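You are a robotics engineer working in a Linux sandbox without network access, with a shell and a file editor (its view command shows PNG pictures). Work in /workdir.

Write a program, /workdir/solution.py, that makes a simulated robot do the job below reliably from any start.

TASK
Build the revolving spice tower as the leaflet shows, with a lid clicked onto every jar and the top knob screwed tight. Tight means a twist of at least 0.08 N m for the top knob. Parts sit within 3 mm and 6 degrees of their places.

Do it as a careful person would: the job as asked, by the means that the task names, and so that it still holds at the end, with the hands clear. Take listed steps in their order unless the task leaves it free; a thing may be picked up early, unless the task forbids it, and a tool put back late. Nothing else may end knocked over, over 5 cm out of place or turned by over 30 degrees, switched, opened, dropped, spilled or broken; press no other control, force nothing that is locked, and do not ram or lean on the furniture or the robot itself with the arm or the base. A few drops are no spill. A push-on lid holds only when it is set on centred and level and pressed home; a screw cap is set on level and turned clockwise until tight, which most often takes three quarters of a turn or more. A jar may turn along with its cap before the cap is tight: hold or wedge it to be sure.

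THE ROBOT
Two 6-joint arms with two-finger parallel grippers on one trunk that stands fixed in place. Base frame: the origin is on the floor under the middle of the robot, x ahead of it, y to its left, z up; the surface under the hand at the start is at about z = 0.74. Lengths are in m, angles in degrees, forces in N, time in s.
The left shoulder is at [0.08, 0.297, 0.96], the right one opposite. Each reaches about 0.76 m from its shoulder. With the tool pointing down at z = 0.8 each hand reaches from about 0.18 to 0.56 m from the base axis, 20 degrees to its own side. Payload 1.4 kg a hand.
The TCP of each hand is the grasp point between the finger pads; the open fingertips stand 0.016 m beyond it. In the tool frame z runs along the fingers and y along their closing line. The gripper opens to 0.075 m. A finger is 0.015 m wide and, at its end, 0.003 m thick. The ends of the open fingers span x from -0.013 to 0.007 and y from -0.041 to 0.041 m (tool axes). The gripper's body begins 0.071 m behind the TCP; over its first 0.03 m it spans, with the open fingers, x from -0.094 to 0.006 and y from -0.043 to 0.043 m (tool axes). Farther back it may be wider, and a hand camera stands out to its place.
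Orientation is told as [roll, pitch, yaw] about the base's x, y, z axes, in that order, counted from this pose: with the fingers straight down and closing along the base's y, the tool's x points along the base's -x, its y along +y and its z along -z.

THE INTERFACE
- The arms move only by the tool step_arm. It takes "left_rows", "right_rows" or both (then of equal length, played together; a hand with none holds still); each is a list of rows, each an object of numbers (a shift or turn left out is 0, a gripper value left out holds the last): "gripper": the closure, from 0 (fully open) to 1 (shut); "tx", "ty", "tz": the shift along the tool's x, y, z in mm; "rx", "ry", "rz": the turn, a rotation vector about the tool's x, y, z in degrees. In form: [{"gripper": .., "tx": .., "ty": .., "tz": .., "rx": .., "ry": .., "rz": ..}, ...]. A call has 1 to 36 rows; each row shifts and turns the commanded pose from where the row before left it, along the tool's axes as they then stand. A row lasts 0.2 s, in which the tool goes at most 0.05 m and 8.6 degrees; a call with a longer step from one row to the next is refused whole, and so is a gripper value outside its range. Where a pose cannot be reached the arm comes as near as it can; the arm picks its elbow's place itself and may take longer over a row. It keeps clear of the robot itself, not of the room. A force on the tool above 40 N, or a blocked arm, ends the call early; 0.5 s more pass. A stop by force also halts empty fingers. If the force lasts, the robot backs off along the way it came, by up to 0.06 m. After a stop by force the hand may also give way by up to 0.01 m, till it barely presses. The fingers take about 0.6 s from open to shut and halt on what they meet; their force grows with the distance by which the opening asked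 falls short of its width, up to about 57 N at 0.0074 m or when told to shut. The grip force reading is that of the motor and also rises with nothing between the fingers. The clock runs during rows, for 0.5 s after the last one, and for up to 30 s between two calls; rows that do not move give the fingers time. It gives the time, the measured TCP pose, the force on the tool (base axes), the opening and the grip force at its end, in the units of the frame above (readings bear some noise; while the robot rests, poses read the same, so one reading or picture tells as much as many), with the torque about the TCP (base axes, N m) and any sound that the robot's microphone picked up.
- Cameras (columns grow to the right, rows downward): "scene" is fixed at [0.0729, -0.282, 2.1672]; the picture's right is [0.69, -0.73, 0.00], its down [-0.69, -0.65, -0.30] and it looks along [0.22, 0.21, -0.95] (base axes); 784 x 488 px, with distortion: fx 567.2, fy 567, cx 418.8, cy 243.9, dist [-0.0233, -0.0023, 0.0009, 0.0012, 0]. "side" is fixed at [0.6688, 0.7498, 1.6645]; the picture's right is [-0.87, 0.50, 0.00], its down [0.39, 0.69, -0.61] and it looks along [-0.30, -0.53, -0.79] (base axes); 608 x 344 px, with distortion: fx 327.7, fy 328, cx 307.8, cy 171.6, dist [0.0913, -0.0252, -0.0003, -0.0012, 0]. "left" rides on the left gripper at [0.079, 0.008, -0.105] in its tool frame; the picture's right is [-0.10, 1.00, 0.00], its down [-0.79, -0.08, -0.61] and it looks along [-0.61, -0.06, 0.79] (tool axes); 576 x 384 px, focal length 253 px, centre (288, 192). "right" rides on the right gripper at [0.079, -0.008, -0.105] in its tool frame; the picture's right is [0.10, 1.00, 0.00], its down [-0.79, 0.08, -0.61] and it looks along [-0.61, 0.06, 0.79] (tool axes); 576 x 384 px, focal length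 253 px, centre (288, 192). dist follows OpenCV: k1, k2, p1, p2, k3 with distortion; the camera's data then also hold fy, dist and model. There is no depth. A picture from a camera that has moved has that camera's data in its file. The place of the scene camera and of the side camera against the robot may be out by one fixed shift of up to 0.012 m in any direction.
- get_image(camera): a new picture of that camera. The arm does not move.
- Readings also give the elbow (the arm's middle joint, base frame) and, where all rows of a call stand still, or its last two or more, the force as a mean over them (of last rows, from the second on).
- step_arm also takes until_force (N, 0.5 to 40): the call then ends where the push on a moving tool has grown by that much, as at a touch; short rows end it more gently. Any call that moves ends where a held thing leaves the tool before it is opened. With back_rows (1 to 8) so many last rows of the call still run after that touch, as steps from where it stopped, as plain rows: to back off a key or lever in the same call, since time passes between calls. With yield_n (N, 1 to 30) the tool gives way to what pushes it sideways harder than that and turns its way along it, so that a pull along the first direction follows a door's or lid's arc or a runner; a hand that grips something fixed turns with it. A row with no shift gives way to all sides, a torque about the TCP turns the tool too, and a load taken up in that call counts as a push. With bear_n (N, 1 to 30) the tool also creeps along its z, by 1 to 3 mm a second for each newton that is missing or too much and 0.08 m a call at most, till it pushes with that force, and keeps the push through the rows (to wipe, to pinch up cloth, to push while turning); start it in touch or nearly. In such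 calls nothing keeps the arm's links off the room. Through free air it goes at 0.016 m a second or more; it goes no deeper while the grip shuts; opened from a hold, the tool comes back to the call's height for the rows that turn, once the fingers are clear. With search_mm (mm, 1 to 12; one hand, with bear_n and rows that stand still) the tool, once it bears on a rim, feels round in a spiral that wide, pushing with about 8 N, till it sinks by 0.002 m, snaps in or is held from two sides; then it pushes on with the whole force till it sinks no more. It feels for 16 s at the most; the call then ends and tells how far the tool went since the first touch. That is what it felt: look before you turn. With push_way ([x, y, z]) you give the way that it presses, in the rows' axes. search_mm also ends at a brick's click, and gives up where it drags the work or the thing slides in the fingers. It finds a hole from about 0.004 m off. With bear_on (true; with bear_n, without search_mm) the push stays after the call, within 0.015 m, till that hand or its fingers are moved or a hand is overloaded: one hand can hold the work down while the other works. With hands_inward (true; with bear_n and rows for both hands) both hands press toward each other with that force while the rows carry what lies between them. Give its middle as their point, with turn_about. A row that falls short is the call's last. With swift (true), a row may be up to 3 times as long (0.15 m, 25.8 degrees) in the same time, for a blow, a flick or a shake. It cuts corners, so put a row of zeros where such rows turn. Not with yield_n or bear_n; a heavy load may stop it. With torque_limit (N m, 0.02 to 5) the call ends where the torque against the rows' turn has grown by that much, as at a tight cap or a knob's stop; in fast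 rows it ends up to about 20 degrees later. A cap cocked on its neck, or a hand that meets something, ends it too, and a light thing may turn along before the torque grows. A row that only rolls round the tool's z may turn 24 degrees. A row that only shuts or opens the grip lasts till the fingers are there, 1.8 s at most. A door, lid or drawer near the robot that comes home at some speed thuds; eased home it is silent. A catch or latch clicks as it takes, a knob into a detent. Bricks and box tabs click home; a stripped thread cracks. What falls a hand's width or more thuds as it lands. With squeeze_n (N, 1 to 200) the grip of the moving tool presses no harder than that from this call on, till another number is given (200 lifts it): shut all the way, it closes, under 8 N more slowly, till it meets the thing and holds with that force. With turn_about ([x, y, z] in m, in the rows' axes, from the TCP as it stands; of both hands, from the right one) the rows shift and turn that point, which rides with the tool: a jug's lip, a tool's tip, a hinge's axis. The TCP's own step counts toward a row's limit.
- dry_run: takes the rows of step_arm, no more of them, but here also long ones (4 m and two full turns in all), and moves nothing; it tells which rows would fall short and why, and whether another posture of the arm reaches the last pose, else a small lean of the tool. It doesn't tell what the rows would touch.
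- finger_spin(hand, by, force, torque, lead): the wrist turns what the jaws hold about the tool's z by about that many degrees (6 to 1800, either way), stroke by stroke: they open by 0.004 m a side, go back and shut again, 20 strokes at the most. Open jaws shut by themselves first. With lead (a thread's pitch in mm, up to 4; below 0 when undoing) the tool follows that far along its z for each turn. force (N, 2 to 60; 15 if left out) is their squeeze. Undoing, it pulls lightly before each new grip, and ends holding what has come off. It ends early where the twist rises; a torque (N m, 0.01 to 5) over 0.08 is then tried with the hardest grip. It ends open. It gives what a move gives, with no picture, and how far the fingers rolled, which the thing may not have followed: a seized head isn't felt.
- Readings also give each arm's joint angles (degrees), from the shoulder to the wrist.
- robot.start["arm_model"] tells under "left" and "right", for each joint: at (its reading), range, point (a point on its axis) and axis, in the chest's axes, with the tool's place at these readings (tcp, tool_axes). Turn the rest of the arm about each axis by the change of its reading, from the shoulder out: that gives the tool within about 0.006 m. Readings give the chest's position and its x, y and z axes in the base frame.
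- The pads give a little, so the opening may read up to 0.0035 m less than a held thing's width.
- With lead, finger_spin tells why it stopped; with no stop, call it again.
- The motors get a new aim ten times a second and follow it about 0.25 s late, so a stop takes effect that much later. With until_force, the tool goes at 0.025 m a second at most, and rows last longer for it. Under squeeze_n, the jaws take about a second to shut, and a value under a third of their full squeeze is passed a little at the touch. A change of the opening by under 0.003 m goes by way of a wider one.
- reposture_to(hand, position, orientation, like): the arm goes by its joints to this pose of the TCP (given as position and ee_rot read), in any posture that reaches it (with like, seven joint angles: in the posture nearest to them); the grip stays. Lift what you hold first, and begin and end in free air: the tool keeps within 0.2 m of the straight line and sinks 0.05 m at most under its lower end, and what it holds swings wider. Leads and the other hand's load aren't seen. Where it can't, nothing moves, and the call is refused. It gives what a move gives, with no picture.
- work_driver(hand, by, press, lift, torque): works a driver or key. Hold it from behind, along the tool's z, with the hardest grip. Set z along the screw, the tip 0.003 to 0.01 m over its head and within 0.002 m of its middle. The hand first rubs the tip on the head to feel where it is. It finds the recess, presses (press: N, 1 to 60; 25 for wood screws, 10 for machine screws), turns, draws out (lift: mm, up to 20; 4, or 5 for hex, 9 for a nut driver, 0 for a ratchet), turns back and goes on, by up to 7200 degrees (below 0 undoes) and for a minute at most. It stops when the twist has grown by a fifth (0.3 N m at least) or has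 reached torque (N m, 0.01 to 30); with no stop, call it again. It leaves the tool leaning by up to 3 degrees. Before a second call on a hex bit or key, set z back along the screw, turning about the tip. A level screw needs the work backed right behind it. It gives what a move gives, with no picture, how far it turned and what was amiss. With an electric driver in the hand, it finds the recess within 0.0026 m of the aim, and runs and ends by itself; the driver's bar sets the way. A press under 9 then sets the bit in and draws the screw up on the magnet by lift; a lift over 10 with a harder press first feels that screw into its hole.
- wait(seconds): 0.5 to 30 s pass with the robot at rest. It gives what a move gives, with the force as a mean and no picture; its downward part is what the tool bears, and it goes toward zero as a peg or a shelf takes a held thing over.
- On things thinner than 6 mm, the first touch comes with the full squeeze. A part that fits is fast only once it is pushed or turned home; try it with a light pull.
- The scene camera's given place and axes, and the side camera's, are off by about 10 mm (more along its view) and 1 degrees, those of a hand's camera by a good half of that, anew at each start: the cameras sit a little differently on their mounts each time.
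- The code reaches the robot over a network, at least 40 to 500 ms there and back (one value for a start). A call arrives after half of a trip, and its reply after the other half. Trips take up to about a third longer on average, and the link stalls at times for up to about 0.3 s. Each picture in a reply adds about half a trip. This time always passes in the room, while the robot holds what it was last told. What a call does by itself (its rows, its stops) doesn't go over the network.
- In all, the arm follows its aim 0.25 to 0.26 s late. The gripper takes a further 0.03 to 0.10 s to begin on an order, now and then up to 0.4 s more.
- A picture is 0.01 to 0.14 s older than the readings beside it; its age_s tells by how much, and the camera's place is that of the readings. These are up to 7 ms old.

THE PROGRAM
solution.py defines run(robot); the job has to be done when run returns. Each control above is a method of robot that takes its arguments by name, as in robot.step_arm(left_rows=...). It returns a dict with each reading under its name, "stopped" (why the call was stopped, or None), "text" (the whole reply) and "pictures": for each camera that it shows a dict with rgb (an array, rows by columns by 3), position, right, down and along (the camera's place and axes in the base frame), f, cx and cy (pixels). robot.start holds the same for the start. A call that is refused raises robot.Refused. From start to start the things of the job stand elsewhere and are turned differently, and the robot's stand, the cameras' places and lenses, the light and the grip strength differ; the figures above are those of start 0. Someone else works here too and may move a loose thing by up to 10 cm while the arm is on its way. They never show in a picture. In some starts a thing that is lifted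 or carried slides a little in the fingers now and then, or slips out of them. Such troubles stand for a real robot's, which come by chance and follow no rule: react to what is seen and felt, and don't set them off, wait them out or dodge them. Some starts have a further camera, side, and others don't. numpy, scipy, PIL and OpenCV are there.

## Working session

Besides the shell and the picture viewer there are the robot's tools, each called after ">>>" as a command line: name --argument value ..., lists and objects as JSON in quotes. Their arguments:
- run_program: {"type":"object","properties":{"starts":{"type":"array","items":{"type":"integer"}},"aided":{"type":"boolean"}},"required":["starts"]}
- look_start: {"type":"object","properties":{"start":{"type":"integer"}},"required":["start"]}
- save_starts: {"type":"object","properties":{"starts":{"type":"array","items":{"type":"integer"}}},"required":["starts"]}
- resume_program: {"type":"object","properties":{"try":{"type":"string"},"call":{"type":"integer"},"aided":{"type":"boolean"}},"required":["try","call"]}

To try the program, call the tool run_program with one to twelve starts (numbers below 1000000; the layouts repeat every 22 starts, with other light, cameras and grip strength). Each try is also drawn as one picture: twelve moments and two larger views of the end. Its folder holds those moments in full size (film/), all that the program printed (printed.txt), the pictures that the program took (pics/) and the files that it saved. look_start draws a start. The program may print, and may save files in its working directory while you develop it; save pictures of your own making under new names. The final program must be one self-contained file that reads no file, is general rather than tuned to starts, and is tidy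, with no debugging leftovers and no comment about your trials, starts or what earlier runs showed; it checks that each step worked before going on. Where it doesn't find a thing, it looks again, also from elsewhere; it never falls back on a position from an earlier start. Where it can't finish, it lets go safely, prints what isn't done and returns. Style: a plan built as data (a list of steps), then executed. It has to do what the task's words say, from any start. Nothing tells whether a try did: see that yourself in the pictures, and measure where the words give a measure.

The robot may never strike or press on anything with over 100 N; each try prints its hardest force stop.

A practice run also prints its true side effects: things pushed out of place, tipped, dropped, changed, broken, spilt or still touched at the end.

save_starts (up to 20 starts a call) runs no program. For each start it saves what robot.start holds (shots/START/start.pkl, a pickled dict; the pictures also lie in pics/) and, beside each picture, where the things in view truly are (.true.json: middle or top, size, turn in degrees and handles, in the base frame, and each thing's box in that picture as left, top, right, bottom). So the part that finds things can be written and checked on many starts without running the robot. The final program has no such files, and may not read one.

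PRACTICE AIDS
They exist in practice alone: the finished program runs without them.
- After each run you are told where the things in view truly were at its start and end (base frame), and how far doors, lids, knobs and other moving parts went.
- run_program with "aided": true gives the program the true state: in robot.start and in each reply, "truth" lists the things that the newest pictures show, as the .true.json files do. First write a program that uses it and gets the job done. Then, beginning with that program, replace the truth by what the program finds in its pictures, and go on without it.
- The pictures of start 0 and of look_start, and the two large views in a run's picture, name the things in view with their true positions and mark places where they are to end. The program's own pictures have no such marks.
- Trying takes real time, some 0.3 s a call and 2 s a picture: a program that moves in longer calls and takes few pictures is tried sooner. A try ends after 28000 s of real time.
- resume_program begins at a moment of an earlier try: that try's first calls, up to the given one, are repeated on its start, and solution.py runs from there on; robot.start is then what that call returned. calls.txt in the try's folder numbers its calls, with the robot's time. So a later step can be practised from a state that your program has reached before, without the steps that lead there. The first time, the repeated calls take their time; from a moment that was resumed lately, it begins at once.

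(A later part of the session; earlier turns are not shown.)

```bash
cd /workdir; cat src/arm.py; cat dev/tidy.py dev/mk.sh
```

```text
# ---------------------------------------------------------------- moving an arm

FRICTION = np.radians([0.24, 0.32, 0.32, 0.31, 0.37, 0.28])
FRICTION_BY_LOAD = np.radians([0, 0.048, 0.035, 0.03, 0.03, 0])


class Trouble(Exception):
    """A step did not go as it should."""


class Link:
    """The robot, its latest readings, and what it has heard since the list was last emptied."""

    def __init__(self, robot):
        self.robot, self.reply, self.sounds = robot, robot.start, []

    def ask(self, control, **arguments):
        try:
            reply = getattr(self.robot, control)(**arguments)
        except self.robot.Refused as refusal:
            raise Trouble(f"the robot refused a move: {refusal}") from None
        if reply.get("heard"):
            self.sounds.append(str(reply["heard"]))
        return reply

    def call(self, control, **arguments):
        self.reply = self.ask(control, **arguments)
        return self.reply

    def picture(self, camera):
        return self.ask("get_image", camera=camera)["pictures"][camera]

    @property
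    def clicked(self):
        return any(word in sound for word in ("snap", "click") for sound in self.sounds)


class Lag:
    """How far an arm's joints rest short of their aim, learnt from its moves by a Kalman filter.

    The values are a factor on each joint's friction, a steady offset for each joint, and the load in N.
    """

    DRIFT = np.r_[[0.01] * 6, [0.0005] * 6, 0]

    def __init__(self, hand):
        self.hand = hand
        self.values = np.r_[np.ones(6), np.zeros(7)]
        self.cover = np.diag(np.r_[[0.2] * 6, [0.002] * 6, 0] ** 2)

    def terms(self, q, way):
        friction = FRICTION + FRICTION_BY_LOAD * np.abs(gravity(self.hand, q))
        return np.c_[np.diag(way * friction), np.eye(6), jacobian(self.hand, q)[2] / STIFFNESS]

    def at(self, q, way):
        return self.terms(q, way) @ self.values

    def carry(self, weight):
        self.cover[-1, :] = self.cover[:, -1] = 0
        self.values[-1], self.cover[-1, -1] = weight, (0.5 * weight) ** 2

    def learn(self, q, way, lag, telling):
        self.cover += np.diag(self.DRIFT ** 2)
        for terms, seen in zip(self.terms(q, way)[telling], lag[telling]):
            miss = seen - terms @ self.values
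            gain = self.cover @ terms / (terms @ self.cover @ terms + 0.002 ** 2 + miss ** 2 / 4)
            self.values += gain * miss
            self.cover -= np.outer(gain, terms @ self.cover)


class Arm:
    """An arm, steered by the angles that its motors aim at; the aim leads each joint by its lag."""

    def __init__(self, link, hand):
        self.link, self.hand, self.gains = link, hand, 1
        self.command = read_pose(link.reply, hand)
        self.calibration = Calibration(hand, inverse(self.command) @ View(hand, link.reply["pictures"][hand]).T)
        self.aim, self.way, self.lag = self.q, np.zeros(6), Lag(hand)
        self.held = self.hold = self.width = None
        self.mishaps = []

    @property
    def q(self):
        return read_joints(self.link.reply, self.hand)

    @property
    def gap(self):
        return self.link.reply[self.hand + "_finger_gap"]

    @property
    def holds(self):
        """Whether the opening fits the part that should be in the fingers."""
        return -0.0055 < self.gap - self.width < 0.004

    @property
    def empty(self):
        return self.gap < self.width / 2

    @property
    def moment(self):
        return self.link.reply[self.hand + "_moment"]

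    @property
    def T(self):
        q = self.q
        return self.calibration.tool(q, STIFFNESS * (self.aim - q))

    def joints(self, T):
        q = self.calibration.joints(T, -0.02)
        if q is None:
            raise Trouble("a pose is out of reach")
        return q

    def synchronise(self, lift=0.0):
        """Makes the robot's aim a known one, at the start and after a stopped move."""
        aim = solve_joints(self.hand, shifted(chain(self.hand, self.q)[0], UP * lift), -0.1)
        self.aim, self.way = self.q if aim is None else aim, np.zeros(6)
        T = chain(self.hand, self.aim)[0]
        turn = Rotation.from_matrix(T[:3, :3] @ rot_y(math.pi)).as_euler("xyz", degrees=True)
        try:
            self.link.call("reposture_to", hand=self.hand, position=T[:3, 3].tolist(), orientation=turn.tolist(),
                           like=np.insert(np.degrees(self.aim), 2, 0).tolist())
        except Trouble:
            self.aim = self.q
        self.command = chain(self.hand, self.aim)[0]

    def play(self, aims):
        """Runs through these aims, a row to each, or more where the step is too long for one."""
        rows = []
        for aim in aims:
            for between in np.linspace(self.aim, aim, 2 + int(row_share(self.hand, self.aim, aim) / 0.9))[1:]:
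                step = inverse(self.command) @ chain(self.hand, between)[0]
                values = np.r_[step[:3, 3] / MM, np.degrees(rotvec(step[:3, :3]))].round(1)
                rows.append(dict(zip(("tx", "ty", "tz", "rx", "ry", "rz"), values.tolist())))
                self.command = self.command @ pose(rot(np.radians(values[3:])), values[:3] * MM)
            self.aim = aim
        for first in range(0, len(rows), 36):
            reply = self.link.call("step_arm", **{self.hand + "_rows": rows[first:first + 36]})
            if reply["stopped"] or "out of reach" in reply["text"]:
                DEBUG("TEXT", [l for l in reply["text"].split("\n") if "out of reach" in l], np.degrees(self.q))
                self.mishaps.append(self.calibration.tool(self.aim))
                self.synchronise(0.003)
                raise Trouble(f"the {self.hand} arm was stopped: {reply['stopped'] or 'out of reach'}")

    def fingers(self, gap, squeeze=200):
        rows = [{"gripper": float(np.clip(1 - gap / FULL_GAP, 0, 1))}]
        if self.link.call("step_arm", squeeze_n=squeeze, **{self.hand + "_rows": rows})["stopped"]:
            self.synchronise()

    def follow(self, path, press=0.0, down=0.0):
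        """Leads the joints along a path; press is added to their aims, and the tool bears down by so many N."""
        aims, turning = [], self.q
        for q in [*path, path[-1]]:
            moving = np.abs(q - turning) > 0.001
            self.way = np.where(moving, np.sign(q - turning), self.way)
            turning = np.where(moving, q, turning)
            aims.append(q + self.lag.at(q, self.way) + press - down * jacobian(self.hand, q)[2] / STIFFNESS)
        self.play(aims)

    def fly(self, path):
        """Follows a path through free air, and learns from where the joints come to rest."""
        before = self.q
        self.follow(path)
        q = self.q
        self.lag.learn(q, self.way, self.aim - q, (q - before) * self.way > 0.005)
        LAG(self, before)

    def travel(self, corners, pace=0.8):
        """Goes through these joint angles, easing in and out of each leg."""
        path = []
        for a, b in zip([self.q, *corners], corners):
            count = math.ceil(1.25 * row_share(self.hand, a, b, 6) / pace) + 1
            time = np.linspace(0, 1, count + 1)[1:]
            path += list(a + np.outer(0.55 * time + 0.45 * (1 - np.cos(np.pi * time)) / 2, b - a))
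        self.fly(path)

    def line(self, start, end, step):
        """Joint angles along the straight way between two tool poses."""
        twist = difference(end, start)
        count = math.ceil(max(np.linalg.norm(twist[:3]), 0.08 * np.linalg.norm(twist[3:]), 1e-6) / step)
        return [self.joints(nudged(start, twist * k / count)) for k in range(1, count + 1)]

    def glide(self, T, step=0.008):
        self.fly(self.line(self.T, T, step))

    def descend(self, T, tolerance, point=PAD, tries=4):
        """Comes down onto T, anew till this point of the tool is within tolerance (level, upward) of its place."""
        log = []
        for _ in range(tries):
            if apply(self.T, point)[2] < apply(T, point)[2] + 0.008:
                self.glide(shifted(T, UP * 0.014))
            self.glide(T, np.clip(np.linalg.norm(difference(T, self.T)[:3]) / 6, 0.003, 0.007))
            miss = apply(self.T, point) - apply(T, point)
            log.append((miss @ level_axes(T) * 1e3).round(1).tolist())
            if np.linalg.norm(miss[:2]) < tolerance[0] and abs(miss[2]) < tolerance[1]:
                break
        DEBUG("descend", log)
        if np.linalg.norm(miss) > 0.009:
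            self.mishaps.append(T)
            self.bear()
            raise Trouble(f"something is in the way of the {self.hand} hand")

    def feel(self, start, end, step, sway=0.0):
        """Goes from start to end in touch with something, circling by sway so that nothing sticks."""
        twist = difference(end, start)
        count = math.ceil(np.linalg.norm(twist[:3]) / step + 1e-6)
        poses = [shifted(nudged(start, twist * k / count), sway * (k < count) * rot_z(k * math.pi / 3)[0])
                 for k in range(1, count + 1)]
        self.follow([self.joints(T) for T in poses])

    def bear(self, press=0.0, rows=2):
        """Aims by press beyond where the joints are; with none, it takes the strain out of the arm."""
        self.way = np.zeros(6)
        self.play(np.linspace(self.aim, self.q + self.lag.at(self.q, self.way) + press, rows + 1)[1:])

    def press(self, point, forces):
        """Bears down on a point, ever harder, till something clicks."""
        way = unit(-UP + 0.25 * self.T[:3, 2] * (1, 1, 0))
        for force in forces:
            if self.link.clicked or np.linalg.norm(apply(self.T, PAD) - point) > 0.02:
                break
            self.bear(self.pushing(point, way * force), 3)
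            DEBUG("press", force, (apply(self.T, PAD) - point) @ level_axes(self.T) * 1e3, self.link.sounds)
        self.bear()

    def rates(self, point):
        """How a point that rides with the tool shifts and turns with each joint."""
        q = self.q
        J = jacobian(self.hand, q + self.calibration.values[:6])
        J[:3] += np.cross(J[3:].T, point - self.T[:3, 3]).T
        return J

    def pushing(self, point, force):
        """The press with which the hand bears on a point with this force."""
        return self.rates(point)[:3].T @ force / STIFFNESS

    def swinging(self, point, shift):
        """The turn of the soft wrist joints alone that moves a point by this shift, seen from above."""
        return np.r_[0, 0, 0, np.linalg.solve(self.rates(point)[:2, 3:5], shift[:2]), 0]

    def look(self):
        view = View(self.hand, self.link.picture(self.hand), self.gains)
        view.q = self.q
        view.drive = STIFFNESS * (self.aim - view.q)
        view.T = self.T @ self.calibration.mount
        return view


def level_axes(T):
    """Ahead, to the left and up, as the columns of a matrix, for a tool whose fingers close about level."""
    return rot_z(math.atan2(-T[0, 1], T[1, 1]))


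def row_share(hand, a, b, pieces=1):
    """How many of the longest rows the way between two sets of joint angles takes."""
    poses = [chain(hand, q)[0] for q in np.linspace(a, b, pieces + 1)]
    twists = np.array([difference(after, before) for before, after in zip(poses, poses[1:])])
    shift, turn = pieces * np.linalg.norm(twists.reshape(-1, 2, 3), axis=2).max(0)
    return max(shift / 0.05, turn / math.radians(8.6), np.abs(b - a).max() / math.radians(9))
# builds the final file: the sources without their debugging lines
import ast,sys,re
src=''.join(open(f'/workdir/src/{n}.py').read() for n in 'kin shapes vision calibration survey finder arm space grasps bench tower handling job'.split())
DBG={'DEBUG','SNAP','SAVE','KEEP','DUMP','LAG','TRUTH','RESUME'}
def debug(n):
    if isinstance(n,ast.Expr) and isinstance(n.value,ast.Call):
        f=n.value.func
        return getattr(f,'id',None) in DBG or (isinstance(f,ast.Attribute) and getattr(f.value,'id',None)=='log')
    if isinstance(n,ast.Assign): return getattr(n.targets[0],'id',None)=='log'
    return isinstance(n,ast.If) and not n.orelse and all(map(debug,n.body))
drop={k for n in ast.walk(ast.parse(src)) if debug(n) for k in range(n.lineno,n.end_lineno+1)}
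out=''.join(l for k,l in enumerate(src.splitlines(True),1) if k not in drop)
for a,b in [('        score = fit_pose(part, [view], others, slack, frame=pose(axes, pads))','        fit_pose(part, [view], others, slack, frame=pose(axes, pads))'),
            ('cost, carries, part, part.T = min(','_, carries, part, part.T = min(')]:
    assert out.count(a)==1,a; out=out.replace(a,b)
tree=ast.parse(out)
assert not re.search(r'\b(DEBUG|SNAP|SAVE|KEEP|DUMP|LAG|TRUTH|RESUME|ERR|LEAN|traceback|pickle|truth|open\()\b',out)
for f in ast.walk(tree):
    if isinstance(f,ast.FunctionDef):
        names=[n for n in ast.walk(f) if isinstance(n,ast.Name)]
        loads={n.id for n in names if isinstance(n.ctx,ast.Load)}
        for u in ({n.id for n in names}|{a.arg for a in f.args.args})-loads-{'_','self'}: print('unused in',f.name,u)
for n in set(re.findall(r'(?:def|class) (\w+)',out))|set(re.findall(r'\b[A-Z][A-Z_]{2,}\b',out))|set(re.findall(r'self\.(\w+)',out)):
    if len(re.findall(r'\b'+n+r'\b',out))<2 and n not in('run',) and 'cv2.'+n not in out: print('unused',n)
print('long lines',[k for k,l in enumerate(out.splitlines(),1) if len(l)>120]); print(len(out.splitlines()),'lines')
open(sys.argv[1] if sys.argv[1:] else '/workdir/solution.py','w').write(out)
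cd /workdir; cat src/{kin,shapes,vision,calibration,survey,finder,arm,space,grasps,bench,tower,handling,job}.py dev/dbg.py dev/main.py "$@" > solution.py
```

```bash
cd /workdir; cat src/handling.py; cat src/shapes.py
```

```text
# ---------------------------------------------------------------- taking parts up and putting them down

WEIGHTS = {LARGE_CAROUSEL: 0.7, SMALL_CAROUSEL: 0.6, LARGE_JAR: 0.4, SMALL_JAR: 0.3}
FAR = 0.715


def pick(bench, part, reach):
    """Takes a part up, after a look that it is still there."""
    arm, expected = reach.arm, part.T
    bench.go(arm, arm.joints(reach.above))
    arm.fingers(reach.gap)
    bench.see_loose(arm, part)
    T = part.T @ inverse(expected) @ reach.T
    arm.descend(T, (0.003, 0.002))
    if LEAN(T) > 56: SNAP(bench.look(arm), [part], 'far')
    arm.hold = inverse(arm.T) @ part.T
    arm.hold[1, 3] = (inverse(T) @ part.T)[1, 3]
    arm.fingers(0)
    arm.held, arm.width = part, reach.grasp.width
    DEBUG("grip", arm.gap * 1e3, arm.width * 1e3)
    if not arm.holds:
        SNAP(bench.look(arm), [part], 'missed')
        arm.mishaps.append(T)
        arm.fingers(reach.gap)
        arm.glide(reach.above)
        lose(bench, arm)
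        raise Trouble(f"the fingers missed the {part.shape.name}")
    arm.lag.carry(WEIGHTS.get(part.shape, 0.1))
    arm.glide(reach.above)
    bench.see_held(arm)


def lose(bench, arm):
    bench.forget(arm.held)
    arm.held = None
    arm.lag.carry(0)


def let_go(reach):
    """Opens the fingers without a jerk and draws them off upward."""
    arm = reach.arm
    arm.held.T, arm.held = arm.T @ arm.hold, None
    arm.lag.carry(0)
    with contextlib.suppress(Trouble):
        arm.bear()
    arm.fingers(reach.gap)
    arm.glide(shifted(arm.T, np.minimum((reach.above - reach.T)[:3, 3], 0.058)), 0.01)


def present_grasp(arm):
    return [Grasp(headed(inverse(arm.hold)), arm.width)]


def put_down(bench, reach):
    """Rests the held part on the bench."""
    arm, part = reach.arm, reach.arm.held
    bench.go(arm, arm.joints(reach.above))
    bench.see_held(arm)
    T = reach.place @ present_grasp(arm)[0].T
    arm.descend(shifted(T, UP * 0.004), (0.005, 0.004))
    arm.feel(arm.T, shifted(T, -UP * 0.0015), 0.002)
    let_go(reach)
    shift = (part.middle - Part(part.shape, reach.place).middle) * (1, 1, 0)
    spin = upright(inverse(reach.place) @ part.T)[:3, :3]
    part.T = shifted(reach.place @ pose(spin), shift)
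    bench.see_loose(arm, part)


def resting_poses(bench, part, lying):
    """Poses in which a part may wait on the bench: standing, upside down if it is so now and, if asked, on its side."""
    spots, shape = bench.free_spots(part, 14), part.shape
    poses = [pose(None, spot) for spot in spots]
    if part.upside_down:
        poses += [T @ shape.flip for T in poses]
    if lying:
        turns = [rot_z(angle) @ rot_y(math.pi / 2) for angle in np.radians(np.arange(0, 360, 30))]
        poses += [pose(R, spot + UP * shape.radius - R[:, 2] * shape.height / 2) for spot in spots[:8] for R in turns]
    return poses


def put_aside(bench, arm):
    """Rests the held part wherever that is easiest."""
    part = arm.held
    for lying in (False, True):
        if reach := easiest([Stop(arm, bench.space(part), place, present_grasp(arm), straight_up(part.shape))
                             for place in resting_poses(bench, part, lying)]):
            return put_down(bench, reach)
    raise Trouble(f"there is no place to put the {part.shape.name} down")


def berth(tower, arm, part, way, options, may_turn):
    """The seat on the tower that is next for a part, as the carousel will stand by then, and the stop there."""
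    seat, turn = tower.nearest_seat(part.shape, arm)
    foot = tower.foot.T @ pose(rot_z(turn * may_turn))
    space = Space(tower.bench.site, [other for other in tower.bench.loose() if other is not part]
                  + [Part(other.shape, foot @ other.seat) for other in tower.built()])
    flat = np.array([[grasp.T[2, 2] > -0.58] for grasp in options])
    extra = 0 if part.shape in ROD_SEATS else 3 * SPIN_ANGLES ** 2 + 1.0 * bool(turn * may_turn) + 4 * flat
    return seat, Stop(arm, space, foot @ seat, options, way, extra)


def plan_carries(bench, part, T, goal, with_rests):
    space, up, options = bench.space(part), straight_up(part.shape), grasps(part.shape)
    by_pocket = np.array([abs(grasp.T[0, 3]) > 0.03 for grasp in options])
    off_pocket = np.where(np.outer(by_pocket, np.abs(np.sin(2 * SPIN_ANGLES)) > 0.01), np.inf, 0)
    overhang = np.array([[apply(grasp.T, PAD)[2] - part.shape.height / 2] for grasp in options]) * math.hypot(*T[:2, 2])
    places = resting_poses(bench, part, part.axis[2] < 0.7) if with_rests else []
    stops = [[Stop(arm, space, T, options, up, off_pocket + (overhang / 0.012) ** 2),
              *(Stop(arm, space, place, options, up, 1.0 - place[2, 2]) for place in places),
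              goal(arm, part, options)] for arm in bench.arms.values()]
    return cheapest_carries(list(zip(*stops)))


def lay_ready(bench, shape, goal):
    """Moves a part of this shape about till one carry brings it to a goal; gives it, and the reach that takes it.

    goal makes the last stop for an arm, a part and its grasps.
    """
    for _ in range(10):
        if (bench.traces and bench.missing()) or not bench.loose(shape):
            bench.search()
        if not bench.loose(shape):
            raise Trouble(f"a {shape.name} is not to be seen")
        for part in bench.loose(shape):
            bench.site.settle(part)
        for with_rests in (False, True):
            plans = [(*plan, part, T) for part in bench.loose(shape) for T in part.readings()
                     if (plan := plan_carries(bench, part, T, goal, with_rests))]
            if plans and min(plan[0] for plan in plans) < 7.5:
                break
        if not plans:
            draw_near(bench, bench.loose(shape)[0])
            continue
        cost, carries, part, part.T = min(plans, key=lambda plan: plan[0] + 0.5 * (plan[1][0][0].arm is not bench.out))
        DEBUG("plan", shape.name, part.place, part.axis, cost, [(a.arm.hand, LEAN(a.grasp.T), LEAN(a.T), LEAN(b.T)) for a, b in carries])
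        take, put = carries[0]
        if len(carries) == 1:
            return part, take
        pick(bench, part, take)
        put_down(bench, put)
    raise Trouble(f"no {shape.name} can be brought into a hand")


def fetch(tower, shape, way):
    """Gets a part into a hand that can build it in, and turns its seat toward that hand."""
    def goal(arm, part, options):
        return berth(tower, arm, part, way, options, True)[1]

    for _ in range(6):
        part, take = lay_ready(tower.bench, shape, goal)
        if not (turn := tower.nearest_seat(shape, take.arm)[1]):
            pick(tower.bench, part, take)
            return take.arm
        tower.revolve(turn)
    raise Trouble("the carousel does not turn")


def touch(bench, part, stops):
    """Brings the shut fingers down at the easiest of these stops on a part."""
    if (reach := easiest(stops)) is None:
        raise Trouble(f"the {part.shape.name} is out of reach")
    DEBUG("touch", part.shape.name, reach.arm.hand, np.degrees(reach.arm.joints(reach.T)).round(), (apply(reach.T, (0, 0, .016)) - part.top) @ rot_z(bearing(reach.arm.hand, part.place)) * 1e3, math.degrees(math.acos(-reach.T[2, 2])), (reach.poses[1] - reach.T)[:3, 3] * 1e3)
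    bench.go(reach.arm, reach.arm.joints(reach.above))
    reach.arm.fingers(0)
    reach.arm.descend(shifted(reach.T, UP * 0.002), (0.003, 0.003))
    return reach


def shoves(bench, arm, part):
    """The stops for strokes that bring a part before an arm's shoulder and nearer, without running into anything."""
    options = hooks(part.shape, apply(arm.hold, part_balls(arm.held.shape)[:, :3]) if arm.held else FINGERTIPS)
    space, mat, radius, still = bench.space(part, arm.held), bench.site.mat, part.shape.radius, np.eye(4)
    slant, free, stops = np.array([[hook.cost] for hook in options]), True, []

    def remoteness(places):
        return np.linalg.norm((places - shoulder(arm.hand)) * (1, 1.5, 0), axis=-1)

    for length in (0.01, 0.02, 0.035, 0.05, 0.065):
        stroke = pose(None, (-length, 0, 0))
        ends = part.middle + (SPINS @ stroke)[:, :3, 3]
        free &= np.array([space.room(np.array([[*end, radius]])) > 0 for end in ends])
        free &= (mat.depth(ends) < 0.002 - radius) | (mat.depth(part.middle) > -0.8 * radius)
        gain = (remoteness(part.middle) - remoteness(ends)) * free
        way = [(0, still), (0, stroke), (UP * 0.03, stroke), (UP * 0.03, still)]
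        stops.append(Stop(arm, space, pose(None, part.top), options, way,
                          slant + np.where(gain > 0.002, -3 * np.log(gain.clip(MM)), np.inf)))
    return stops


def take_rake(bench, arm):
    """Takes the spacer tube by its end, in line with the fingers, to reach farther with it."""
    def goal(taker, tube, options):
        unfit = [[taker is not arm or grasp.T[2, 2] > -0.97 or grasp.T[2, 3] < 0.055] for grasp in options]
        aloft = pose(None, shoulder(taker.hand) + (0.33, 0, -0.07))
        return Stop(taker, Space(bench.site, []), aloft, options, straight_up(tube.shape), np.where(unfit, np.inf, 0))

    pick(bench, *lay_ready(bench, SPACER, goal))


def draw_near(bench, part):
    """Shoves a part that lies too far off toward the robot, and looks where it has got to."""
    arm = bench.arms["left" if part.place[1] > 0 else "right"]
    if part.shape in JARS and bench.loose(SPACER) and not easiest(shoves(bench, arm, part)):
        take_rake(bench, arm)
    start, end, clear, _ = touch(bench, part, shoves(bench, arm, part)).poses
    arm.mishaps.append(start)
    bench.forget(part)
    TRUTH(bench, "lid", near=part.place)
    arm.follow([arm.joints(start)] * 3, down=2)
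    SNAP(bench.look(arm), [part], "drag")
    arm.follow(arm.line(start, end, 0.003), down=2)
    SNAP(bench.look(arm), [part], "drag")
    arm.bear()
    arm.glide(clear)
    TRUTH(bench, "lid", near=part.place)
    if arm.held:
        put_aside(bench, arm)
    bench.search()


def gather_lids(bench):
    """Draws far yellow lids near while the spacer tube is still free to rake them with."""
    shoulders = [apply(arm.calibration.seat(*arm.calibration.values), shoulder(hand))[:2]
                 for hand, arm in bench.arms.items()]
    for _ in range(4):
        far = [lid for lid in bench.loose(SMALL_LID) if np.linalg.norm(lid.place[:2] - shoulders, axis=1).min() > FAR]
        if far:
            draw_near(bench, far[0])

# ---------------------------------------------------------------- the parts

TABLE_Z, MAT_Z = 0.74, 0.749
MM = 0.001
GREY = np.array([1, 1, 1], np.float32) / 3
TINTS = {"brown": (0.5, -0.8, -0.2), "cream": (0.3, 0.4, 0.3), "glass": (0.2, 0.3, 0.5),
         "red": (0.7, -0.7, 0), "yellow": (0.2, 0.6, -0.7), "mat": (-0.7, 0, 0.7), "dark": -GREY}


class Shape:
    """A kind of part as upright tubes (x, y, outer radius, inner radius, bottom, top), given in mm.

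    tint is the mix of red, green and blue in which it stands out; it has its colour up to the height
    painted. glints are the rings (radius, height) that shine on a clear part.
    """

    def __init__(self, name, colour, count, tubes, glints=(), painted=1000):
        self.name, self.colour, self.count = name, colour, count
        self.tint = np.array(TINTS[colour], np.float32)
        self.tubes, self.glints, self.painted = np.array(tubes) * MM, np.array(glints) * MM, painted * MM
        self.radius = self.tubes[:, 2].max()
        self.height = self.tubes[:, 5].max()
        self.base, self.crown = self.tubes[0, 2], self.tubes[self.tubes[:, 5].argmax(), 2]
        self.flip = pose(rot_y(math.pi), UP * self.height)
        self.pockets = self.tubes[np.abs(self.tubes[:, :2]).sum(1) > 0]

    def dulled(self, shaded=False):
        """The shape as it is judged from close by: without glints, and in the shade without its colour."""
        shape = copy.copy(self)
        shape.glints, shape.painted = (), 0 if shaded else self.painted
        return shape


def pockets(at, outer, inner, bottom, top):
    return [(at * x, at * y, outer, inner, bottom, top) for x, y in ((1, 0), (0, 1), (-1, 0), (0, -1))]


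FOOT = Shape("foot", "brown", 1, [(0, 0, 70, 0, 4.3, 8), (0, 0, 5.5, 0, 18, 168), (0, 0, 3, 0, 168, 178)], painted=9)
LARGE_CAROUSEL = Shape("large carousel", "brown", 1,
                       [(0, 0, 73, 0, 0.6, 3.7), (0, 0, 12, 5.8, 3.7, 30)] + pockets(46, 25.7, 22.7, 3.8, 15))
SMALL_CAROUSEL = Shape("small carousel", "cream", 1,
                       [(0, 0, 65, 0, 2, 3.7), (0, 0, 12, 5.9, 3.7, 62)] + pockets(42, 21.7, 18.7, 3.7, 15), painted=0)
LARGE_JAR = Shape("large jar", "glass", 4, [(0, 0, 22, 0, 1.3, 46.5), (0, 0, 20, 18.2, 46.5, 55)],
                  glints=[(19.1, 55), (20.8, 46.6)], painted=0)
SMALL_JAR = Shape("small jar", "glass", 4, [(0, 0, 18, 0, 1.3, 37.5), (0, 0, 16, 14.2, 37.5, 46)],
                  glints=[(15.1, 46), (16.8, 37.6)], painted=0)
LARGE_LID = Shape("red lid", "red", 4, [(0, 0, 23, 0, 1.1, 12.5)])
SMALL_LID = Shape("yellow lid", "yellow", 4, [(0, 0, 19, 0, 1.1, 12.5)])
SPACER = Shape("spacer tube", "cream", 1, [(0, 0, 11, 6.2, 1.3, 55)], painted=0)
KNOB = Shape("top knob", "brown", 1, [(0, 0, 10, 0, 0, 16), (0, 0, 16.3, 0, 16, 26.6)], painted=0)
SHAPES = [FOOT, LARGE_CAROUSEL, SMALL_CAROUSEL, LARGE_LID, SMALL_LID, KNOB, SPACER, LARGE_JAR, SMALL_JAR]


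class Part:
    """A part and its best known pose; the origin is the middle of its underside.

    rivals are other poses that a close view has yet to rule out. Once the part is built in, seat is its pose
    on the tower's foot; fast tells that it has clicked on or is tight.
    """

    def __init__(self, shape, T):
        self.shape, self.T, self.rivals = shape, T, []
        self.seat, self.fast = None, False

    @property
    def place(self):
        return self.T[:3, 3]

    @property
    def axis(self):
        return self.T[:3, 2]

    @property
    def middle(self):
        return self.place + self.axis * self.shape.height / 2

    @property
    def top(self):
        return self.place + self.axis * self.shape.height

    @property
    def upside_down(self):
        return self.axis[2] < -0.7

    def readings(self):
        """The poses that the part may be taken to have: either end of a lying tube may be its top."""
        ends = 2 if self.shape is SPACER and self.axis[2] < 0.7 else 1
        return [self.T, self.T @ self.shape.flip][:ends]

    def edges(self, view):
        return outline(self.shape, self.T, view) + (self.shape.tint,)

    def in_sight(self, view):
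        ring = self.middle + self.shape.radius * np.array([(1, 0, 0), (-1, 0, 0), (0, 1, 0), (0, -1, 0)])
        return view.shows(view.project(np.vstack([ring, self.place, self.middle]))).any()
```

```bash
cd /workdir; ls runs | tail -25; cat dev/at.py; cat dev/dbg.py; cat dev/main.py; cat dev/fake.py
```

```text
033_start223
034_start223
035_start226
035_start227
035_start228
035_start229
035_start230
035_start231
035_start232
035_start233
035_start234
035_start235
035_start236
035_start237
036_start237
037_start238
037_start239
037_start240
037_start241
037_start242
037_start243
037_start244
037_start245
037_start246
037_start247
# at.py run firstcall lastcall : montage of the pictures taken between these calls
import sys,glob,json
from PIL import Image, ImageDraw
r='/workdir/runs/'+sys.argv[1]
G=[l.split() for l in open(r+'/calls.txt') if 'get_image' in l]
P=[f for f in sorted(glob.glob(r+'/pics/*.png'),key=lambda f:int(f.split('/')[-1].split('_')[0])) if '/000_' not in f]
rs=list(zip(map(int,sys.argv[2::2]),map(int,sys.argv[3::2])))
S=[(g,f) for g,f in zip(G,P) if any(a<=int(g[0])<=b for a,b in rs)]
W=Image.new('RGB',(420*min(4,len(S)),280*((len(S)+3)//4)))
for i,(g,f) in enumerate(S):
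    im=Image.open(f).resize((420,280)); ImageDraw.Draw(im).text((3,3),f'{g[0]} {g[1]}s {f.split("/")[-1]}',fill=(0,255,0)); W.paste(im,(420*(i%4),280*(i//4)))
    j=json.load(open(f[:-3]+'json')); print(g[0],f.split('/')[-1],j['position'],j['along'])
W.save('/tmp/m.png')

import pickle, os, time, traceback
from PIL import Image
np.set_printoptions(precision=2, suppress=True, linewidth=200)
_B = []; CAP = [2700]
def DEBUG(*a):
    with open('log.txt', 'a') as f: print('%.0f' % _B[0].link.reply['t'] if _B else '', *[round(float(x),3) if isinstance(x,(float,np.floating)) else x for x in a], file=f)
def SAVE(bench, name, quiet=False, **more):
    st = dict(arms={h: dict(values=a.calibration.values, mount=a.calibration.mount, gains=a.gains, aim=a.aim, way=a.way, lag=a.lag.__dict__, command=a.command, width=a.width, hold=a.hold, held=bench.parts.index(a.held) if a.held else None) for h, a in bench.arms.items()},
              parts=[(p.shape.name, {k:v for k,v in p.__dict__.items() if k!='shape'}) for p in bench.parts], mat=bench.site.mat.T, site={k: v for k, v in bench.site.__dict__.items() if k != 'mat' and not (quiet and k == 'floor')},
              out=bench.out.hand if bench.out else None, overhead=bench.overhead.T, t=bench.link.reply['t'], q=[a.q for a in bench.arms.values()], n=bench.link.robot.n, traces=bench.traces, **more)
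    pickle.dump(st, open(name + '.pkl', 'wb')); quiet or DEBUG('=== saved', name, 'call', bench.link.robot.n)
def LOAD(bench, st):
    bench.site = Site.__new__(Site); bench.site.__dict__.update(st['site']); bench.site.mat = Mat(st['mat'])
    bench.parts = []; bench.traces = st.get('traces', [])
    for n, d in st['parts']:
        p = Part([s for s in SHAPES if s.name == n][0], None); p.__dict__.update(d); bench.parts.append(p)
    for h, d in st['arms'].items():
        a = bench.arms[h]; a.calibration.values, a.calibration.mount = d['values'], d['mount']
        a.gains, a.aim, a.way, a.hold, a.width = d['gains'], d['aim'], d['way'], d['hold'], d.get('width'); a.held = None if d['held'] is None else bench.parts[d['held']]
        a.lag.__dict__.update(d.get('lag', {})); a.command = d.get('command', chain(h, a.aim)[0])
    bench.out = bench.arms.get(st['out']); bench.overhead = View.__new__(View); bench.overhead.T = st['overhead']
def KEEP(bench, views):
    SAVE(bench, 'search%04.0f' % bench.link.reply['t'], views=[{**v.__dict__, 'image': v.image.astype(np.float16), 'free': v.free > .5} for v in views])
def LAG(arm, before):
    with open('lag.pkl', 'ab') as f: pickle.dump((arm.hand, before, arm.q, arm.aim, arm.way, arm.held.shape.name if arm.held else None, arm.lag.values.copy()), f)
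def LEAN(T):
    z = T[:3, 2] @ level_axes(T); return round(math.degrees(math.atan2(z[0], -z[2])))
class Counter:
    def __init__(self, robot): self.r = robot; self.n = 0; self.start = robot.start; self.Refused = robot.Refused; self.truth=None
    def __getattr__(self, k):
        def f(**kw):
            self.n += 1; r = getattr(self.r, k)(**kw)
            if r.get('t', 0) > CAP[0]: raise KeyError('time cap')
            self.truth = r.get('truth', self.truth)
            extra = {k: v for k, v in r.items() if k not in self.known and not k.startswith(('left', 'right', 'chest'))}
            if extra: DEBUG('EXTRA', extra)
            if k!='get_image' and not r['text'].startswith('t:'): DEBUG('TEXT', r['text'].split('\nt:')[0][:200])
            return r
        return f
    known = {'stops so far', 'taken', 'stopped', 'text', 't', 'truth', 'pictures'}
def TRUTH(bench, *names, near=None):
    bench.link.picture('scene')
    for t in bench.link.robot.truth or []:
        if any(n in t['name'] for n in names) and (near is None or np.linalg.norm(np.array(t['centre'][:2]) - near[:2]) < .1): DEBUG('  truth', t['name'], t['centre'], t['yaw'], t['tilt'], t['foot_top_z'])
def SNAP(view, parts, name):
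    o = cv2.resize(view.image.clip(0, 255).astype(np.uint8), None, fx=2, fy=2, interpolation=cv2.INTER_CUBIC)
    for p in parts:
        for w in view.project(apply(p.T, outline(p.shape, p.T, view, 4)[0])):
            w = np.clip(w * 2 + .5, -9999, 9999); cv2.circle(o, (int(w[0] * 16), int(w[1] * 16)), 12, (0, 255, 0), -1, cv2.LINE_AA, 4)
    Image.fromarray(o).save('s%04.0f_%s.jpg' % (_B[0].link.reply['t'], name.replace(' ', '_')), quality=88)
def DUMP(bench, kind, view, **more):
    if not DUMPING: return
    v = {**view.__dict__, 'image': cv2.imencode('.png', (view.image * .7).clip(0, 255).round().astype(np.uint8))[1], 'free': cv2.imencode('.png', (view.free > .5).astype(np.uint8))[1]}
    SAVE(bench, 'd%04.0f_%s' % (bench.link.reply['t'], kind), quiet=True, view=v, truth=bench.link.robot.truth, tool=bench.arms[view.camera].T if view.camera in bench.arms else None, **more)
DUMPING = True
def ERR(bench, part, arm):
    ts = [t for t in bench.link.robot.truth or [] if np.linalg.norm(np.array(t['centre']) - part.middle) < .02]
    if not ts: return ''
    t = min(ts, key=lambda t: np.linalg.norm(np.array(t['centre']) - part.middle))
    return 'err %s %.0f/%.0f' % (((np.array(t['centre']) - part.middle) @ level_axes(arm.T) * 1e3).round(), t['tilt'], math.degrees(math.acos(min(part.axis[2], 1))))

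def RESUME(b):
    import glob
    _B.append(b);t=b.link.reply['t']
    if t>1:
        for f in sorted(glob.glob('/workdir/runs/*/p*.pkl'),reverse=True):
            st=pickle.load(open(f,'rb'))
            if 'q' in st and abs(st['t']-t)<40 and np.abs(np.array(st['q'])-[a.q for a in b.arms.values()]).max()<.004: break
        else: raise ValueError('no state')
        LOAD(b,st);b.link.robot.n=st['n'];DEBUG('resumed',f,st['t'])
_run=run
def run(robot):
    if robot.start['t']>1: robot.start.setdefault('pictures',{}).update({h:robot.get_image(camera=h)['pictures'][h] for h in SIDE})
    try: _run(Counter(robot));DEBUG('END')
    except BaseException: DEBUG(traceback.format_exc())
# runs solution.py offline against a perfect kinematic robot with recorded pictures: catches slips of the pen
import sys,pickle,os;sys.path[:0]=['/workdir/dev'];D='/tmp/fk'+(sys.argv[1:] or [''])[0];os.makedirs(D,exist_ok=True);os.chdir(D);open('log.txt','w')
exec(compile(open('/workdir/solution.py').read(),'/workdir/solution.py','exec'))
class Fake:
    class Refused(Exception): pass
    def __init__(s):
        s.d=pickle.load(open('/workdir/runs/005_start22/data.pkl','rb'));s.start=s.d['start'];s.T={h:read_pose(s.start,h) for h in SIDE};s.g={h:.075 for h in SIDE};s.t=0;s.k=0
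    def rep(s):
        r=dict(t=s.t,stopped=None,text='t:')
        for h,T in s.T.items():
            r[h+'_position']=T[:3,3];r[h+'_ee_rot']=Rotation.from_matrix(T[:3,:3]@rot_y(math.pi)).as_euler('xyz',degrees=True);r[h+'_joint angles']=np.insert(np.degrees(solve_joints(h,T,-1)),2,0)
            r[h+'_finger_gap']=s.g[h];r[h+'_finger_force']=0;r[h+'_force']=[0,0,0];r[h+'_moment']=[0,0,.4*(getattr(s,'n18',0)>16)]
        return r
    def step_arm(s,left_rows=(),right_rows=(),**k):
        for h,rows in(('left',left_rows),('right',right_rows)):
            for w in rows:
                v=np.array([w.get(k,0) for k in('tx','ty','tz','rx','ry','rz')],float);assert np.linalg.norm(v[:3])<=50 and np.linalg.norm(v[3:])<=8.6,v
                s.T[h]=s.T[h]@pose(rot(np.radians(v[3:])),v[:3]/1e3);s.t+=.2
                if 'gripper' in w:s.g[h]=.075*(1-w['gripper']) or .031*(k.get('squeeze_n') in(18,4));s.n18=getattr(s,'n18',0)+(k.get('squeeze_n')==18)
        s.t+=.8;return s.rep()
    def reposture_to(s,hand,position,orientation,like):
        s.T[hand]=read_pose({hand+'_position':position,hand+'_ee_rot':orientation},hand);return s.rep()
    def get_image(s,camera):
        S=[x for x in s.d['shots'] if x['cam']==camera and x['tag']!='grip'];s.k+=1;return dict(pictures={camera:S[s.k%len(S)]['pic']})
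if __name__=='__main__':
    def survey(b):
        import glob
        LOAD(b,pickle.load(open((glob.glob(f'/workdir/runs/{sys.argv[1]}/survey.pkl')+[f'/workdir/runs/{sys.argv[1]}/{(sys.argv[2:] or ["p01"])[0]}.pkl'])[0],'rb')))
        for a in b.arms.values(): b.link.robot.r.T[a.hand]=a.command
        b.link.reply=b.link.robot.r.rep()
    Bench.search=lambda *a:0;Bench.survey=survey;sight=lambda *a:None;match=lambda p,v,o,s=np.zeros((1,3)):.8-np.abs(s).sum(1)
    Lag.at=lambda s,q,w:np.zeros(6);holds=lambda a:True;SNAP=lambda *a:0;Link.clicked=True;Tower.see=lambda s,*a,**k:True
    Arm.gap=property(lambda a:a.width if a.held else a.link.reply[a.hand+'_finger_gap'])
    np.ptp=lambda a:0;DUMPING=False
    t0=time.time();run(Fake());print(open('log.txt').read(),'real',time.time()-t0)
```

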